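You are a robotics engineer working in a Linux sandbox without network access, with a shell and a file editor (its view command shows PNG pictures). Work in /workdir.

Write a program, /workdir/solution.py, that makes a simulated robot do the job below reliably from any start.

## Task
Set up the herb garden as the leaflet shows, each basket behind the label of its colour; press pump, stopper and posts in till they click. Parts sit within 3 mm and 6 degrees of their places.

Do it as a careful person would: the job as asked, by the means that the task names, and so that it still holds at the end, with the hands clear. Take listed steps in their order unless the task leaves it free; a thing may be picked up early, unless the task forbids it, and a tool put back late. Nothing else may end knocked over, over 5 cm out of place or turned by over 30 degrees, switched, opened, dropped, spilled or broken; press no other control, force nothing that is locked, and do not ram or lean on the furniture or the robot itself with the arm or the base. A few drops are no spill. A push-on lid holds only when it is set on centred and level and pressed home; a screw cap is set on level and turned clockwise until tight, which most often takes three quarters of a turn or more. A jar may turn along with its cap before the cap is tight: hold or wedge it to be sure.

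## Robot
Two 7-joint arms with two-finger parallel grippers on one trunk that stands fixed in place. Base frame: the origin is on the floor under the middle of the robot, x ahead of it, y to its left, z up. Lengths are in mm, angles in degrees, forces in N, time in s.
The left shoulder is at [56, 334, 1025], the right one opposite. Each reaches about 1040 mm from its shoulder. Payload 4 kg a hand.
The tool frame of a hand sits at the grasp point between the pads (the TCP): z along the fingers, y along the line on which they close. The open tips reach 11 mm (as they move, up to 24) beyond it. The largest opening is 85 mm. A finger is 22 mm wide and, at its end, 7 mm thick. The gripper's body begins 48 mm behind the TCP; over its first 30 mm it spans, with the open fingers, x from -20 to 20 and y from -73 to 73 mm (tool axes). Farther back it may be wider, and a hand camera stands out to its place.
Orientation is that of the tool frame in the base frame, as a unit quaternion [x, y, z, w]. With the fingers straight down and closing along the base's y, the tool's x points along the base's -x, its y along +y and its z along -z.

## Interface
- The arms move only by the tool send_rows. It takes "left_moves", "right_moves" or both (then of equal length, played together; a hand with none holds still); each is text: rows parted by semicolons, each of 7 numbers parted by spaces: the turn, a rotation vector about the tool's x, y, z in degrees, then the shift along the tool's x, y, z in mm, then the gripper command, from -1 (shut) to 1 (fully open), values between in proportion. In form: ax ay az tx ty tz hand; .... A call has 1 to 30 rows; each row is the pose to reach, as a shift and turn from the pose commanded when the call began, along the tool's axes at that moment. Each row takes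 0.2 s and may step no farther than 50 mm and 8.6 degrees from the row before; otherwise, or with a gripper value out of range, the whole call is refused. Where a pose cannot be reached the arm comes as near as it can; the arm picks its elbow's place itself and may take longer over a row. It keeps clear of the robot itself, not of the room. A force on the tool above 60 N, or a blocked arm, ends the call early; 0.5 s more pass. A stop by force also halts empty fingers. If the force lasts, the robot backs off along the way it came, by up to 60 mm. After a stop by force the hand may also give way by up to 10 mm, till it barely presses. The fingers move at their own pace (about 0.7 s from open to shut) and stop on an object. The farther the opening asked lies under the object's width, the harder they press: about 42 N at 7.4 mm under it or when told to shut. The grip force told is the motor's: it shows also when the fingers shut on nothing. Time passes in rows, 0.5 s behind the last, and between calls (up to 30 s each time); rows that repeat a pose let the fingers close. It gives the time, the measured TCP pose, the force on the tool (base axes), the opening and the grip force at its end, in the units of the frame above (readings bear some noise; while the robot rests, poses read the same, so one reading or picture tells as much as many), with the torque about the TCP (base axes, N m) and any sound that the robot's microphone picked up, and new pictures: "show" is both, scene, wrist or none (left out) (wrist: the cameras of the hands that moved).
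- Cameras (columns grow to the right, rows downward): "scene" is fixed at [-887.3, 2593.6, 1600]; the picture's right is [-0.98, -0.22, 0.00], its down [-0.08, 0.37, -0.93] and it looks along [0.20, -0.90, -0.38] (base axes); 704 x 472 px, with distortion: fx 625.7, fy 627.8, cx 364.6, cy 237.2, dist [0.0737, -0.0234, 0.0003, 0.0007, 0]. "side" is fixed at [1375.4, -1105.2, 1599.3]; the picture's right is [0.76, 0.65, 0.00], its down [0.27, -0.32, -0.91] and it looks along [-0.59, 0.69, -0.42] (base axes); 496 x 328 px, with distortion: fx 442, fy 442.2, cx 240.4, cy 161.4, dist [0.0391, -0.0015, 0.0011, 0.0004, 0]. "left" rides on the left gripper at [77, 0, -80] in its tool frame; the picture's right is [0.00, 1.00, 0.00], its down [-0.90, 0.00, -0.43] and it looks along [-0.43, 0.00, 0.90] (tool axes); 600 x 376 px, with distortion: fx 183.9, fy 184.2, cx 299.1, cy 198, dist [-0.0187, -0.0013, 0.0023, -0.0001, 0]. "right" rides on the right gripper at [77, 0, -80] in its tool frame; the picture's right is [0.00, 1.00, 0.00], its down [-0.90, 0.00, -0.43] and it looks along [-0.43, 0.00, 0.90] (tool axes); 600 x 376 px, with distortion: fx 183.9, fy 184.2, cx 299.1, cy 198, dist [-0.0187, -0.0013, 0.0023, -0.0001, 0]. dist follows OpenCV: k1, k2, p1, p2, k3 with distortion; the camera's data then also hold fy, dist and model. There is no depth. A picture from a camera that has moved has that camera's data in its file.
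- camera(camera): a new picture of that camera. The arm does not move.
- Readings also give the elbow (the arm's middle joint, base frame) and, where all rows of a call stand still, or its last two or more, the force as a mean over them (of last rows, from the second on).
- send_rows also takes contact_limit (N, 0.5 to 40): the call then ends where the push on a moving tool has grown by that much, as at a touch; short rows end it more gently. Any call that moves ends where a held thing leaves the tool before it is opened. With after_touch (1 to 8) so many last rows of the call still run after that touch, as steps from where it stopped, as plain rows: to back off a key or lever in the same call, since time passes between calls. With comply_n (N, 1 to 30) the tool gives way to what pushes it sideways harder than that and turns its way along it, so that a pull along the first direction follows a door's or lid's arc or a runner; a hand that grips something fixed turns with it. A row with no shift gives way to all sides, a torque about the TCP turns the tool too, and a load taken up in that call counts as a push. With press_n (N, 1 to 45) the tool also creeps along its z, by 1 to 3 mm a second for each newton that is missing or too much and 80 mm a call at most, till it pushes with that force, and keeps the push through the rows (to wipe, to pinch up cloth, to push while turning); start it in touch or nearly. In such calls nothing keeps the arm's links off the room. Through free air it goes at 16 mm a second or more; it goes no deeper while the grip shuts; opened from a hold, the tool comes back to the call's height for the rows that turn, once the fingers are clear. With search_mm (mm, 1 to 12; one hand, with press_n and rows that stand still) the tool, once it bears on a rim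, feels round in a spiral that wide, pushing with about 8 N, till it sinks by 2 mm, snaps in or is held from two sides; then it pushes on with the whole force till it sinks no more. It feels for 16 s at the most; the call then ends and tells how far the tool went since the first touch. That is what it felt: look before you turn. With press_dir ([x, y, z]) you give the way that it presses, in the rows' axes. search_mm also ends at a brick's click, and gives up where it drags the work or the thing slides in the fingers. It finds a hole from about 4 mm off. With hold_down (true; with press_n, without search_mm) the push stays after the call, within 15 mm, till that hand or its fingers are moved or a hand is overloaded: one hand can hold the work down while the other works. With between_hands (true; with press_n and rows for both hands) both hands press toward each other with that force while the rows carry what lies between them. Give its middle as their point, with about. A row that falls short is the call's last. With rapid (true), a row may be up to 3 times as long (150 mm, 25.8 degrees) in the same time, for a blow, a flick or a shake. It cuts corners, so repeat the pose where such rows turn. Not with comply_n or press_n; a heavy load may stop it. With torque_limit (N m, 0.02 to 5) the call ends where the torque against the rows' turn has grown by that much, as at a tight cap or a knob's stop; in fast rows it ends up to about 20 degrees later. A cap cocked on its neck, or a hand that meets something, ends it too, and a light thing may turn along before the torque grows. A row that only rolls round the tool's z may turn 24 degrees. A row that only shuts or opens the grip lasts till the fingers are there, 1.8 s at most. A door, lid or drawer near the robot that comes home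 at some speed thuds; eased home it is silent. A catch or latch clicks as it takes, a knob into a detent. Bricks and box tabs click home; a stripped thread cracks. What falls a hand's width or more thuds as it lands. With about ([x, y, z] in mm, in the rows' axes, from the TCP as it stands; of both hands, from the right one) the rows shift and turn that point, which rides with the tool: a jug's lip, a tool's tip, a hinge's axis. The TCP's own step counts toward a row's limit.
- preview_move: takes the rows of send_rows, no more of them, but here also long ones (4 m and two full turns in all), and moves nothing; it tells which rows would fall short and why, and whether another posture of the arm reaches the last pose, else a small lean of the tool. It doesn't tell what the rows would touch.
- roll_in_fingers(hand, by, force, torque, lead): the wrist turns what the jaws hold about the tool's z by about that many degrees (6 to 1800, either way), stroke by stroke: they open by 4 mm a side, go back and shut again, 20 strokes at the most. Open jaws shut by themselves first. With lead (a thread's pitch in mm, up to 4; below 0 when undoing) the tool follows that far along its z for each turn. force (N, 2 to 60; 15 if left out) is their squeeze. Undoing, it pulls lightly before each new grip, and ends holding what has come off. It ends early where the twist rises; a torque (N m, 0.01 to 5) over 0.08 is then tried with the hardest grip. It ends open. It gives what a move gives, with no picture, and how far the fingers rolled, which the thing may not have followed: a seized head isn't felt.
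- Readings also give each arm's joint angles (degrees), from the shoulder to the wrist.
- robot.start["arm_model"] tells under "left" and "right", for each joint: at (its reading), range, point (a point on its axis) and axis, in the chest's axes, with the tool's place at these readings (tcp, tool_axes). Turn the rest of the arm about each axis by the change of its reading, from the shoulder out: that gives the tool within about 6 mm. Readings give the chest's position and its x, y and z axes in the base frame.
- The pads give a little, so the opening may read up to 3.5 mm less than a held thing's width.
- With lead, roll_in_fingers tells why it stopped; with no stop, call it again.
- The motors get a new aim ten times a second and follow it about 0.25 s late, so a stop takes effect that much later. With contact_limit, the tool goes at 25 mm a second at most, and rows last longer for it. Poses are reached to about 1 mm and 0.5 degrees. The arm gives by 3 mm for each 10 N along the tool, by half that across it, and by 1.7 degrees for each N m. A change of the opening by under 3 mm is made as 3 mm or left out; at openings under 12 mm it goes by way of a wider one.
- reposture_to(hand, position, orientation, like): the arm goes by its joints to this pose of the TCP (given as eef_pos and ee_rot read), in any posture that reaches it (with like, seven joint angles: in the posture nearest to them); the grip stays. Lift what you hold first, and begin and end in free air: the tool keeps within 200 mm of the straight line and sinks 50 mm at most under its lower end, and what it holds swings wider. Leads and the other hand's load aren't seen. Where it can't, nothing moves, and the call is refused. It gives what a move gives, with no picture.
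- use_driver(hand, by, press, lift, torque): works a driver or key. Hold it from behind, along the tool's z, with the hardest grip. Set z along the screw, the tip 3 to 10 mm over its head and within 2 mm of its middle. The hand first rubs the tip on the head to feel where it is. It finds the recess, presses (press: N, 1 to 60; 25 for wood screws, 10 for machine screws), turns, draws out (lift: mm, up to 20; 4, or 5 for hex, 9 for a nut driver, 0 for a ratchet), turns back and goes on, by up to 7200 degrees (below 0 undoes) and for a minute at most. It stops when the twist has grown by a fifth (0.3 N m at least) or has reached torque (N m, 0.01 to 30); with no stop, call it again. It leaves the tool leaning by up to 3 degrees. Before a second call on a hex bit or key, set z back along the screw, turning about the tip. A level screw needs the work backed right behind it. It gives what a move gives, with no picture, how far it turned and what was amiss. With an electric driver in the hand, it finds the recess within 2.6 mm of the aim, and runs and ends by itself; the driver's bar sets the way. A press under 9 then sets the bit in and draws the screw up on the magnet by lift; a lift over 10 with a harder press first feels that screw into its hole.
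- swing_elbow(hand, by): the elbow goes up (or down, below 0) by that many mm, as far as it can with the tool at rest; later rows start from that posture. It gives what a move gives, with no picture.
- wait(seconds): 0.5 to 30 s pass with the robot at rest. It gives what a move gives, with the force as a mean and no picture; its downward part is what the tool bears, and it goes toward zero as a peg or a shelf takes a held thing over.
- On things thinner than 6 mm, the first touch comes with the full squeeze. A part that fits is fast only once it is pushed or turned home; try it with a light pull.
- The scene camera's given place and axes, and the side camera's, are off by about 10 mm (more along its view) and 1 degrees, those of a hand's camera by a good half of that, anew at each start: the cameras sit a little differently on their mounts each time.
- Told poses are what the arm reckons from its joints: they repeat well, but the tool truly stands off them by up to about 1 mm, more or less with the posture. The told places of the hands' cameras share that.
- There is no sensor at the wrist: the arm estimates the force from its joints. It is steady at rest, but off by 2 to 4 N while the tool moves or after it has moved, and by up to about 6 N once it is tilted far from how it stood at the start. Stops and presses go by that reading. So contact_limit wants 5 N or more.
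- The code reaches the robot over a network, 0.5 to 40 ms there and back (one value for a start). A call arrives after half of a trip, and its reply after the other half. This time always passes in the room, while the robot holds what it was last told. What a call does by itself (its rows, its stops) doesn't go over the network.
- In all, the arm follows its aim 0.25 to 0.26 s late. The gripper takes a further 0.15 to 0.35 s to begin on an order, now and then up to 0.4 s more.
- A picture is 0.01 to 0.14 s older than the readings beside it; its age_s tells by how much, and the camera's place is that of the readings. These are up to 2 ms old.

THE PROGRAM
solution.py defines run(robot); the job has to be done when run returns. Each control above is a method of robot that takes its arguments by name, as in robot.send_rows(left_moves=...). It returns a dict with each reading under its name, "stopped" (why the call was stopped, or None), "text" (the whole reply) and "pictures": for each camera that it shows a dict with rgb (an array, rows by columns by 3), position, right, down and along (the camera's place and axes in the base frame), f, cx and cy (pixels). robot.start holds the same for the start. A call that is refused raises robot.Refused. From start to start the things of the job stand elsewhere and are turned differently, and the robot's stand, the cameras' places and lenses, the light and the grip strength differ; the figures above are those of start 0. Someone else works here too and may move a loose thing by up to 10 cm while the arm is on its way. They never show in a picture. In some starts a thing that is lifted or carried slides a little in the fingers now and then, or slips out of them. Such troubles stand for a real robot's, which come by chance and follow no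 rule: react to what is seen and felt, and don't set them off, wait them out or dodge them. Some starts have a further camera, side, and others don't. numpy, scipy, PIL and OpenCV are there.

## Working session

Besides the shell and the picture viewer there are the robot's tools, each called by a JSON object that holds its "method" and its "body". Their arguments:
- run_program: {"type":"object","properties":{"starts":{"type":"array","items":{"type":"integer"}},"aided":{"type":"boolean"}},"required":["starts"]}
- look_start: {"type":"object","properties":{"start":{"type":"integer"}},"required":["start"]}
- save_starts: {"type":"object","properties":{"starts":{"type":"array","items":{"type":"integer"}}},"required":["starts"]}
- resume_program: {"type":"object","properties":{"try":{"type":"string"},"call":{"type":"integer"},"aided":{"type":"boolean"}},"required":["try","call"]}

Start 0 reads:
time_s: 0.0
left_eef_pos: [505.3, 356.2, 993.7]
left_ee_rot: [0.0, 1.0, 0.0, 0.0]
left_wrist_force: [0.0, 0.0, 0.0]
left_wrist_torque: [0.0, 0.0, 0.0]
left_gripper_width: 85.2
left_grip_force: 0.0
left_joint angles: [-42.3, 36.0, -65.9, 88.4, 33.4, 77.4, 153.1]
left_elbow: [233.0, 500.0, 1368.1]
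right_eef_pos: [442.4, -610.4, 1068.6]
right_ee_rot: [-0.001, 1.0, 0.0, 0.0]
right_wrist_force: [0.0, 0.0, 0.0]
right_wrist_torque: [0.0, 0.0, 0.0]
right_gripper_width: 85.2
right_grip_force: 0.1
right_joint angles: [-20.5, 23.3, 25.1, 74.4, -9.7, 84.4, -135.1]
right_elbow: [215.9, -395.0, 1410.1]
chest position: [-0.1, -0.1, 1024.9]
chest axes: [[1.0, -0.0002, 0.0], [0.0002, 1.0, 0.0], [0.0, 0.0, 1.0]]
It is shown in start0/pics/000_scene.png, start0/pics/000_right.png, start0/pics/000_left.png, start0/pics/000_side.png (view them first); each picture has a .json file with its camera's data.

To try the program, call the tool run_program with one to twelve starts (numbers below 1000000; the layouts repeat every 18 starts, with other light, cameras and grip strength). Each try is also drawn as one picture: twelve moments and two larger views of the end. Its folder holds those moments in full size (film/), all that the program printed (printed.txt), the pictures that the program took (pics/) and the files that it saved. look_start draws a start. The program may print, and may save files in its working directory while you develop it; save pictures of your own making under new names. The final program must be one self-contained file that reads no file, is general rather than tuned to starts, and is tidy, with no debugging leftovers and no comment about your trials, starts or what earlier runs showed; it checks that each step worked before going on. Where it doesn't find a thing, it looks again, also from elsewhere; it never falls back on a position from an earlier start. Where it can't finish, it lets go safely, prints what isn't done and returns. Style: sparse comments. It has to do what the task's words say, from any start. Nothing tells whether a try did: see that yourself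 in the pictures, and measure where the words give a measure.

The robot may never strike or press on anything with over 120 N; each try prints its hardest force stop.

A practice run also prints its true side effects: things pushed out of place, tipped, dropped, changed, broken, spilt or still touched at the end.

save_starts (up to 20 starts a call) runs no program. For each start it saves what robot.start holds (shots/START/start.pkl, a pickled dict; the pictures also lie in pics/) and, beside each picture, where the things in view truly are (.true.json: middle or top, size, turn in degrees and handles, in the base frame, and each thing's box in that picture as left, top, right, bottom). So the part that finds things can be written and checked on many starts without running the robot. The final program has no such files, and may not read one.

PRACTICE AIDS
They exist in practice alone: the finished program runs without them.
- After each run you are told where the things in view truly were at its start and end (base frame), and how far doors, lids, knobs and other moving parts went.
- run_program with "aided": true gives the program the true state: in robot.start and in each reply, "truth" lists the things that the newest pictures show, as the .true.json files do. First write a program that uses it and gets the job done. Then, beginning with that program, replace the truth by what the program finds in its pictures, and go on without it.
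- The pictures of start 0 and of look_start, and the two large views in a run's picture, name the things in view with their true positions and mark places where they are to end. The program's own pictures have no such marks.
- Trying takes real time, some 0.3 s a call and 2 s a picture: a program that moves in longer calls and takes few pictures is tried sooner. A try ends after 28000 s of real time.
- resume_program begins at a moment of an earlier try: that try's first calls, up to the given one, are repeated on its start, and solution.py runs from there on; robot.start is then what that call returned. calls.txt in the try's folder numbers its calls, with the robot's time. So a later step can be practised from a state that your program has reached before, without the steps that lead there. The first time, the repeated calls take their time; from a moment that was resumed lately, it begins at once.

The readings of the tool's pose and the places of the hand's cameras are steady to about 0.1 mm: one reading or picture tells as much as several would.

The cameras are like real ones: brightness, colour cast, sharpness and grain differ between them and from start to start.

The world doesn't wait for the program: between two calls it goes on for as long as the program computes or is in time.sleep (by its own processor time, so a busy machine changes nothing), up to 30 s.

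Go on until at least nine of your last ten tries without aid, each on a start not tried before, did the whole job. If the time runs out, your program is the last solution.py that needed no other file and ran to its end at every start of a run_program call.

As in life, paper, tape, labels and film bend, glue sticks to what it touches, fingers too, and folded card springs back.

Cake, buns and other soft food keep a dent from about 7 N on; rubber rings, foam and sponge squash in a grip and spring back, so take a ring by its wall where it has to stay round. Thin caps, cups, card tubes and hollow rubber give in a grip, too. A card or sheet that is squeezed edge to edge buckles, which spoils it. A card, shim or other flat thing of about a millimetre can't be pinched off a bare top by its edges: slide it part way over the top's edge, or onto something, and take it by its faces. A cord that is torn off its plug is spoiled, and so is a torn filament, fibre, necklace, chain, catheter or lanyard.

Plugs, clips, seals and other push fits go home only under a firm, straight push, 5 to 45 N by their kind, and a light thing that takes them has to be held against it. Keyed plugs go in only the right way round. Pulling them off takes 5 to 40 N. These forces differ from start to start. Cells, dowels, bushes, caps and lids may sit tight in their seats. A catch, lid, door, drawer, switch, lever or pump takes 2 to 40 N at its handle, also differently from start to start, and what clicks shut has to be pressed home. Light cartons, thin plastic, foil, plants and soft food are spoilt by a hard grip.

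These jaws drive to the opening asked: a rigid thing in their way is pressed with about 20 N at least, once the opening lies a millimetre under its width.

```bash
cd /workdir; ls -laR . | head -50; cat start0/pics/*.json; nproc; free -g; python3 -V
```

```text
.:
total 16
drwxr-xr-x  4 agent agent 4096 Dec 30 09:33 .
drwxr-xr-x 22 root  root  4096 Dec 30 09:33 ..
drwxr-xr-x  2 agent agent 4096 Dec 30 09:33 pics
drwxr-xr-x  3 agent agent 4096 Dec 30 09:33 start0

./pics:
total 8
drwxr-xr-x 2 agent agent 4096 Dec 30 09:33 .
drwxr-xr-x 4 agent agent 4096 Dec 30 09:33 ..

./start0:
total 12
drwxr-xr-x 3 agent agent 4096 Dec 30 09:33 .
drwxr-xr-x 4 agent agent 4096 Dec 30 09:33 ..
drwxr-xr-x 2 agent agent 4096 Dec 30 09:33 pics

./start0/pics:
total 1420
drwxr-xr-x 2 agent agent   4096 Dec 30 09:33 .
drwxr-xr-x 3 agent agent   4096 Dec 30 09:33 ..
-rw-r--r-- 1 agent agent    268 Jan  1  1970 000_left.json
-rw-r--r-- 1 agent agent 340051 Jan  1  1970 000_left.png
-rw-r--r-- 1 agent agent    271 Jan  1  1970 000_right.json
-rw-r--r-- 1 agent agent 290681 Jan  1  1970 000_right.png
-rw-r--r-- 1 agent agent    276 Jan  1  1970 000_scene.json
-rw-r--r-- 1 agent agent 511157 Jan  1  1970 000_scene.png
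-rw-r--r-- 1 agent agent    275 Jan  1  1970 000_side.json
-rw-r--r-- 1 agent agent 282533 Jan  1  1970 000_side.png
{"position": [428.3, 357.2, 1073.2], "right": [-0.0007, 1.0, 0.0], "down": [0.9024, 0.0006, 0.431], "along": [0.431, 0.0003, -0.9024], "f": 183.9, "cx": 299.1, "cy": 198.0, "fy": 184.2, "dist": [-0.0187, -0.0013, 0.0023, -0.0001, 0], "model": "radial", "age_s": 0.049}{"position": [366.6, -609.8, 1148.5], "right": [-0.0024, 1.0, 0.0], "down": [0.9027, 0.0022, 0.4303], "along": [0.4303, 0.0011, -0.9027], "f": 183.9, "cx": 299.1, "cy": 198.0, "fy": 184.2, "dist": [-0.0187, -0.0013, 0.0023, -0.0001, 0], "model": "radial", "age_s": 0.038}{"position": [-887.3, 2593.6, 1600.0], "right": [-0.9759, -0.2182, 0.0], "down": [-0.0826, 0.3693, -0.9256], "along": [0.202, -0.9033, -0.3784], "f": 625.7, "cx": 364.6, "cy": 237.2, "fy": 627.8, "dist": [0.0737, -0.0234, 0.0003, 0.0007, 0], "model": "radial", "age_s": 0.028}{"position": [1375.4, -1105.2, 1599.3], "right": [0.757, 0.6534, 0.0], "down": [0.2749, -0.3185, -0.9072], "along": [-0.5928, 0.6868, -0.4207], "f": 442.0, "cx": 240.4, "cy": 161.4, "fy": 442.2, "dist": [0.0391, -0.0015, 0.0011, 0.0004, 0], "model": "radial", "age_s": 0.032}2
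               total        used        free      shared  buff/cache   available
Mem:               3           0           3           0           0           3
Swap:              0           0           0
Python 3.13.15
```

View /workdir/start0/pics/000_scene.png

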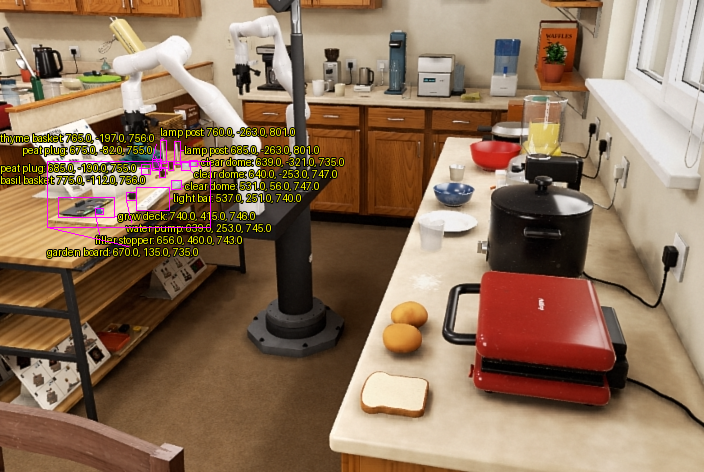

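View /workdir/start0/pics/000_right.png

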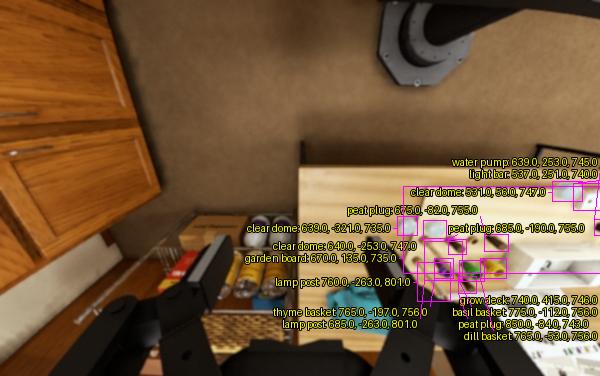

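View /workdir/start0/pics/000_left.png

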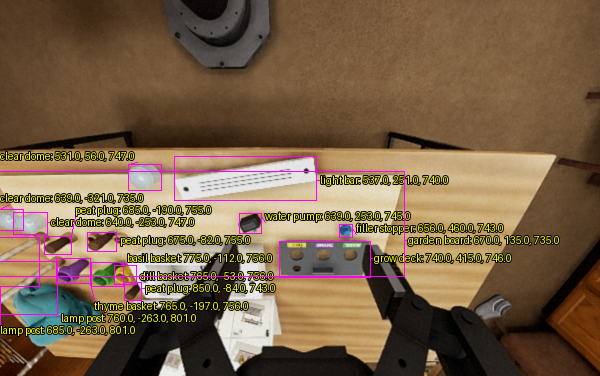

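View /workdir/start0/pics/000_side.png

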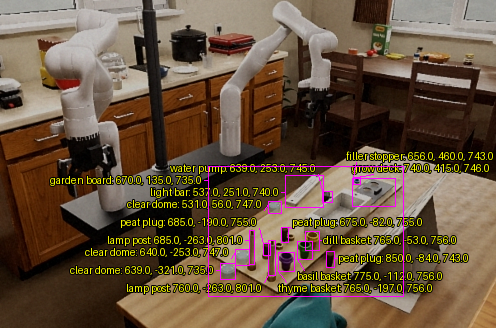

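{"method": "save_starts", "body": {"starts": [0,1,2,3,4,5,6,7,8,9,10,11,12,13,14,15,16,17]}}

```text
shots/0: start.pkl, pics/000_scene.true.json, pics/000_right.true.json, pics/000_left.true.json, pics/000_side.true.json
shots/1: start.pkl, pics/000_scene.true.json, pics/000_right.true.json, pics/000_left.true.json, pics/000_side.true.json
shots/2: start.pkl, pics/000_scene.true.json, pics/000_right.true.json, pics/000_left.true.json, pics/000_side.true.json
shots/3: start.pkl, pics/000_scene.true.json, pics/000_right.true.json, pics/000_left.true.json, pics/000_side.true.json
shots/4: start.pkl, pics/000_scene.true.json, pics/000_right.true.json, pics/000_left.true.json, pics/000_side.true.json
shots/5: start.pkl, pics/000_scene.true.json, pics/000_right.true.json, pics/000_left.true.json, pics/000_side.true.json
shots/6: start.pkl, pics/000_scene.true.json, pics/000_right.true.json, pics/000_left.true.json, pics/000_side.true.json
shots/7: start.pkl, pics/000_scene.true.json, pics/000_right.true.json, pics/000_left.true.json, pics/000_side.true.json
shots/8: start.pkl, pics/000_scene.true.json, pics/000_right.true.json, pics/000_left.true.json, pics/000_side.true.json
shots/9: start.pkl, pics/000_scene.true.json, pics/000_right.true.json, pics/000_left.true.json, pics/000_side.true.json
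shots/10: start.pkl, pics/000_scene.true.json, pics/000_right.true.json, pics/000_left.true.json, pics/000_side.true.json
shots/11: start.pkl, pics/000_scene.true.json, pics/000_right.true.json, pics/000_left.true.json, pics/000_side.true.json
shots/12: start.pkl, pics/000_scene.true.json, pics/000_right.true.json, pics/000_left.true.json, pics/000_side.true.json
shots/13: start.pkl, pics/000_scene.true.json, pics/000_right.true.json, pics/000_left.true.json, pics/000_side.true.json
shots/14: start.pkl, pics/000_scene.true.json, pics/000_right.true.json, pics/000_left.true.json, pics/000_side.true.json
shots/15: start.pkl, pics/000_scene.true.json, pics/000_right.true.json, pics/000_left.true.json, pics/000_side.true.json
shots/16: start.pkl, pics/000_scene.true.json, pics/000_right.true.json, pics/000_left.true.json, pics/000_side.true.json
shots/17: start.pkl, pics/000_scene.true.json, pics/000_right.true.json, pics/000_left.true.json, pics/000_side.true.json
```

```bash
cd /workdir; ls -R shots/0; cat shots/0/pics/000_left.true.json; echo; cat shots/0/pics/000_side.true.json; python3 -c "
import pickle
s=pickle.load(open('shots/0/start.pkl','rb'))
for k,v in s.items():
    if k!='pictures': print(k,v)
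print({k:{kk:(vv if kk!='rgb' else vv.shape) for kk,vv in v.items()} for k,v in s['pictures'].items()})
"; pip list 2>/dev/null
```

```text
shots/0:
pics
start.pkl

shots/0/pics:
000_left.json
000_left.png
000_left.true.json
000_right.json
000_right.png
000_right.true.json
000_scene.json
000_scene.png
000_scene.true.json
000_side.json
000_side.png
000_side.true.json
{"time_s": 0.0, "things": [{"name": "grow deck", "centre": [740.0, 415.0, 746.0], "size": [208.0, 106.0, 29.0], "yaw": -90.0, "tilt": 0, "foot_top_z": [732.0, 761.0], "box": [279, 241, 370, 277]}, {"name": "basil basket", "centre": [775.0, -112.0, 756.0], "size": [45.0, 45.0, 49.0], "yaw": 5.0, "tilt": 0, "foot_top_z": [732.0, 781.0], "box": [91, 262, 123, 286]}, {"name": "peat plug", "centre": [675.0, -82.0, 755.0], "size": [24.0, 24.0, 47.0], "yaw": -13.0, "tilt": 0, "foot_top_z": [732.0, 779.0], "box": [87, 232, 116, 251]}, {"name": "clear dome", "centre": [531.0, 56.0, 747.0], "size": [45.0, 45.0, 30.0], "yaw": -124.0, "tilt": 0, "foot_top_z": [732.0, 762.0], "box": [128, 164, 161, 190]}, {"name": "thyme basket", "centre": [765.0, -197.0, 756.0], "size": [45.0, 45.0, 49.0], "yaw": -90.0, "tilt": 0, "foot_top_z": [732.0, 781.0], "box": [56, 258, 90, 283]}, {"name": "peat plug", "centre": [850.0, -84.0, 743.0], "size": [24.0, 24.0, 47.0], "yaw": -42.0, "tilt": 0, "foot_top_z": [720.0, 767.0], "box": [124, 282, 141, 300]}, {"name": "clear dome", "centre": [640.0, -253.0, 747.0], "size": [45.0, 45.0, 30.0], "yaw": -7.0, "tilt": 0, "foot_top_z": [732.0, 762.0], "box": [13, 212, 47, 234]}, {"name": "dill basket", "centre": [765.0, -53.0, 756.0], "size": [45.0, 45.0, 49.0], "yaw": -90.0, "tilt": 0, "foot_top_z": [732.0, 781.0], "box": [114, 265, 136, 284]}, {"name": "peat plug", "centre": [685.0, -190.0, 755.0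], "size": [24.0, 24.0, 47.0], "yaw": -90.0, "tilt": 0, "foot_top_z": [732.0, 779.0], "box": [44, 236, 71, 254]}, {"name": "clear dome", "centre": [639.0, -321.0, 735.0], "size": [45.0, 45.0, 30.0], "yaw": 75.0, "tilt": 0, "foot_top_z": [720.0, 750.0], "box": [-5, 209, 23, 230]}, {"name": "light bar", "centre": [537.0, 251.0, 740.0], "size": [270.0, 44.0, 16.0], "yaw": -81.0, "tilt": 0, "foot_top_z": [732.0, 748.0], "box": [174, 156, 316, 200]}, {"name": "water pump", "centre": [639.0, 253.0, 745.0], "size": [40.0, 26.0, 36.0], "yaw": 113.0, "tilt": 90, "foot_top_z": [732.0, 758.0], "box": [239, 213, 261, 233]}, {"name": "filler stopper", "centre": [656.0, 460.0, 743.0], "size": [28.0, 28.0, 23.0], "yaw": 152.0, "tilt": 0, "foot_top_z": [732.0, 755.0], "box": [339, 224, 352, 237]}, {"name": "lamp post", "centre": [760.0, -263.0, 801.0], "size": [15.0, 15.0, 138.0], "yaw": -90.0, "tilt": 0, "foot_top_z": [732.0, 870.0], "box": [-16, 261, 57, 314]}, {"name": "lamp post", "centre": [685.0, -263.0, 801.0], "size": [15.0, 15.0, 138.0], "yaw": -90.0, "tilt": 0, "foot_top_z": [732.0, 870.0], "box": [-38, 237, 39, 286]}, {"name": "garden board", "centre": [670.0, 135.0, 735.0], "size": [860.0, 280.0, 30.0], "yaw": -90.0, "tilt": 0, "foot_top_z": [720.0, 750.0], "box": [-7, 171, 404, 276]}]}
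{"time_s": 0.0, "things": [{"name": "grow deck", "centre": [740.0, 415.0, 746.0], "size": [208.0, 106.0, 29.0], "yaw": -90.0, "tilt": 0, "foot_top_z": [732.0, 761.0], "box": [352, 178, 395, 206]}, {"name": "basil basket", "centre": [775.0, -112.0, 756.0], "size": [45.0, 45.0, 49.0], "yaw": 5.0, "tilt": 0, "foot_top_z": [732.0, 781.0], "box": [297, 241, 312, 259]}, {"name": "peat plug", "centre": [675.0, -82.0, 755.0], "size": [24.0, 24.0, 47.0], "yaw": -13.0, "tilt": 0, "foot_top_z": [732.0, 779.0], "box": [281, 227, 288, 242]}, {"name": "clear dome", "centre": [531.0, 56.0, 747.0], "size": [45.0, 45.0, 30.0], "yaw": -124.0, "tilt": 0, "foot_top_z": [732.0, 762.0], "box": [268, 201, 281, 213]}, {"name": "thyme basket", "centre": [765.0, -197.0, 756.0], "size": [45.0, 45.0, 49.0], "yaw": -90.0, "tilt": 0, "foot_top_z": [732.0, 781.0], "box": [278, 252, 294, 271]}, {"name": "peat plug", "centre": [850.0, -84.0, 743.0], "size": [24.0, 24.0, 47.0], "yaw": -42.0, "tilt": 0, "foot_top_z": [720.0, 767.0], "box": [326, 251, 334, 267]}, {"name": "clear dome", "centre": [640.0, -253.0, 747.0], "size": [45.0, 45.0, 30.0], "yaw": -7.0, "tilt": 0, "foot_top_z": [732.0, 762.0], "box": [235, 249, 249, 265]}, {"name": "dill basket", "centre": [765.0, -53.0, 756.0], "size": [45.0, 45.0, 49.0], "yaw": -90.0, "tilt": 0, "foot_top_z": [732.0, 781.0], "box": [305, 231, 319, 250]}, {"name": "peat plug", "centre": [685.0, -190.0, 755.0], "size": [24.0, 24.0, 47.0], "yaw": -90.0, "tilt": 0, "foot_top_z": [732.0, 779.0], "box": [263, 243, 270, 255]}, {"name": "clear dome", "centre": [639.0, -321.0, 735.0], "size": [45.0, 45.0, 30.0], "yaw": 75.0, "tilt": 0, "foot_top_z": [720.0, 750.0], "box": [220, 263, 235, 279]}, {"name": "light bar", "centre": [537.0, 251.0, 740.0], "size": [270.0, 44.0, 16.0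], "yaw": -81.0, "tilt": 0, "foot_top_z": [732.0, 748.0], "box": [285, 175, 323, 207]}, {"name": "water pump", "centre": [639.0, 253.0, 745.0], "size": [40.0, 26.0, 36.0], "yaw": 113.0, "tilt": 90, "foot_top_z": [732.0, 758.0], "box": [322, 191, 332, 202]}, {"name": "filler stopper", "centre": [656.0, 460.0, 743.0], "size": [28.0, 28.0, 23.0], "yaw": 152.0, "tilt": 0, "foot_top_z": [732.0, 755.0], "box": [353, 177, 360, 184]}, {"name": "lamp post", "centre": [760.0, -263.0, 801.0], "size": [15.0, 15.0, 138.0], "yaw": -90.0, "tilt": 0, "foot_top_z": [732.0, 870.0], "box": [268, 240, 275, 275]}, {"name": "lamp post", "centre": [685.0, -263.0, 801.0], "size": [15.0, 15.0, 138.0], "yaw": -90.0, "tilt": 0, "foot_top_z": [732.0, 870.0], "box": [249, 230, 254, 264]}, {"name": "garden board", "centre": [670.0, 135.0, 735.0], "size": [860.0, 280.0, 30.0], "yaw": -90.0, "tilt": 0, "foot_top_z": [720.0, 750.0], "box": [208, 166, 403, 296]}]}stopped None
text time_s: 0.0
left_eef_pos: [505.3, 356.2, 993.7]
left_ee_rot: [0.0, 1.0, 0.0, 0.0]
left_wrist_force: [0.0, 0.0, 0.0]
left_wrist_torque: [0.0, 0.0, 0.0]
left_gripper_width: 85.2
left_grip_force: 0.0
left_joint angles: [-42.3, 36.0, -65.9, 88.4, 33.4, 77.4, 153.1]
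left_elbow: [233.0, 500.0, 1368.1]
right_eef_pos: [442.4, -610.4, 1068.6]
right_ee_rot: [-0.001, 1.0, 0.0, 0.0]
right_wrist_force: [0.0, 0.0, 0.0]
right_wrist_torque: [0.0, 0.0, 0.0]
right_gripper_width: 85.2
right_grip_force: 0.1
right_joint angles: [-20.5, 23.3, 25.1, 74.4, -9.7, 84.4, -135.1]
right_elbow: [215.9, -395.0, 1410.1]
chest position: [-0.1, -0.1, 1024.9]
chest axes: [[1.0, -0.0002, 0.0], [0.0002, 1.0, 0.0], [0.0, 0.0, 1.0]]
time_s 0.0
left_eef_pos [505.3, 356.2, 993.7]
left_ee_rot [0.0, 1.0, 0.0, 0.0]
left_wrist_force [0.0, 0.0, 0.0]
left_wrist_torque [0.0, 0.0, 0.0]
left_gripper_width 85.2
left_grip_force 0.0
left_joint angles [-42.3, 36.0, -65.9, 88.4, 33.4, 77.4, 153.1]
left_elbow [233.0, 500.0, 1368.1]
right_eef_pos [442.4, -610.4, 1068.6]
right_ee_rot [-0.001, 1.0, 0.0, 0.0]
right_wrist_force [0.0, 0.0, 0.0]
right_wrist_torque [0.0, 0.0, 0.0]
right_gripper_width 85.2
right_grip_force 0.1
right_joint angles [-20.5, 23.3, 25.1, 74.4, -9.7, 84.4, -135.1]
right_elbow [215.9, -395.0, 1410.1]
chest position [-0.1, -0.1, 1024.9]
chest axes [[1.0, -0.0002, 0.0], [0.0002, 1.0, 0.0], [0.0, 0.0, 1.0]]
arm_model {'left': {'at': [-42.32, 36.03, -65.87, 88.43, 33.4, 77.38, 153.1], 'range': [[-175.0, 175.0], [-126.0, 126.0], [-175.0, 175.0], [2.0, 145.0], [-175.0, 175.0], [-117.0, 117.0], [-175.0, 175.0]], 'point': [[60.0, 330.0, -128.4], [56.4, 334.0, 0.0], [143.6, 422.0, 170.1], [233.4, 500.2, 343.7], [413.1, 403.2, 301.7], [505.2, 356.3, 278.5], [505.2, 356.2, 111.1]], 'axis': [[0.0, 0.0, -1.0], [-0.6733, 0.7394, 0.0], [0.4349, 0.396, 0.8087], [0.2705, 0.7992, -0.5368], [0.8705, -0.4412, -0.2182], [0.4522, 0.8919, 0.0005], [0.0005, 0.0003, -1.0]], 'slides': [False, False, False, False, False, False, False], 'tcp': [505.3, 356.2, -31.0], 'tool_axes': [[-1.0, -0.0003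, -0.0005], [-0.0003, 1.0, 0.0003], [0.0005, 0.0003, -1.0]]}, 'right': {'at': [-20.54, 23.3, 25.09, 74.45, -9.71, 84.36, -135.11], 'range': [[-175.0, 175.0], [-126.0, 126.0], [-175.0, 175.0], [2.0, 145.0], [-175.0, 175.0], [-117.0, 117.0], [-175.0, 175.0]], 'point': [[60.0, -330.0, -128.4], [58.1, -335.0, 0.0], [133.8, -370.2, 193.2], [216.1, -394.9, 385.4], [367.7, -536.4, 363.7], [442.6, -610.6, 353.2], [442.7, -610.4, 185.7]], 'axis': [[0.0, 0.0, 1.0], [0.3509, 0.9364, 0.0], [-0.3704, 0.1388, -0.9184], [0.6825, 0.7114, -0.1677], [-0.7063, 0.7009, 0.0989], [0.7044, 0.7098, 0.0001], [0.0005, -0.0006, 1.0]], 'slides': [False, False, False, False, False, False, False], 'tcp': [442.6, -610.3, 43.7], 'tool_axes': [[-1.0, -0.0019, 0.0005], [-0.0019, 1.0, 0.0006], [-0.0005, 0.0006, -1.0]]}}
{'scene': {'position': array([-887.3, 2593.6, 1600. ]), 'right': array([-0.9759, -0.2182,  0.    ]), 'down': array([-0.0826,  0.3693, -0.9256]), 'along': array([ 0.202 , -0.9033, -0.3784]), 'f': 625.7, 'cx': 364.6, 'cy': 237.2, 'fy': 627.8, 'dist': array([ 0.0737, -0.0234,  0.0003,  0.0007,  0.    ]), 'model': 'radial', 'age_s': 0.028, 'rgb': (472, 704, 3)}, 'right': {'position': array([ 366.6, -609.8, 1148.5]), 'right': array([-0.0024,  1.    ,  0.    ]), 'down': array([0.9027, 0.0022, 0.4303]), 'along': array([ 0.4303,  0.0011, -0.9027]), 'f': 183.9, 'cx': 299.1, 'cy': 198.0, 'fy': 184.2, 'dist': array([-0.0187, -0.0013,  0.0023, -0.0001,  0.    ]), 'model': 'radial', 'age_s': 0.038, 'rgb': (376, 600, 3)}, 'left': {'position': array([ 428.3,  357.2, 1073.2]), 'right': array([-7.e-04,  1.e+00,  0.e+00]), 'down': array([9.024e-01, 6.000e-04, 4.310e-01]), 'along': array([ 4.310e-01,  3.000e-04, -9.024e-01]), 'f': 183.9, 'cx': 299.1, 'cy': 198.0, 'fy': 184.2, 'dist': array([-0.0187, -0.0013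,  0.0023, -0.0001,  0.    ]), 'model': 'radial', 'age_s': 0.049, 'rgb': (376, 600, 3)}, 'side': {'position': array([ 1375.4, -1105.2,  1599.3]), 'right': array([0.757 , 0.6534, 0.    ]), 'down': array([ 0.2749, -0.3185, -0.9072]), 'along': array([-0.5928,  0.6868, -0.4207]), 'f': 442.0, 'cx': 240.4, 'cy': 161.4, 'fy': 442.2, 'dist': array([ 0.0391, -0.0015,  0.0011,  0.0004,  0.    ]), 'model': 'radial', 'age_s': 0.032, 'rgb': (328, 496, 3)}}
```

```bash
cd /workdir; mkdir -p tmp; python3 -c "
from PIL import Image
a=Image.open('shots/0/pics/000_left.png'); a.resize((1800,1128),Image.LANCZOS).save('tmp/a.png')
a=Image.open('shots/0/pics/000_side.png').crop((190,150,450,310)); a.resize((1560,960),Image.LANCZOS).save('tmp/b.png')
a=Image.open('shots/0/pics/000_right.png').crop((350,130,600,330)); a.resize((1250,1000),Image.LANCZOS).save('tmp/c.png')
"
```

```text
(no output)
```

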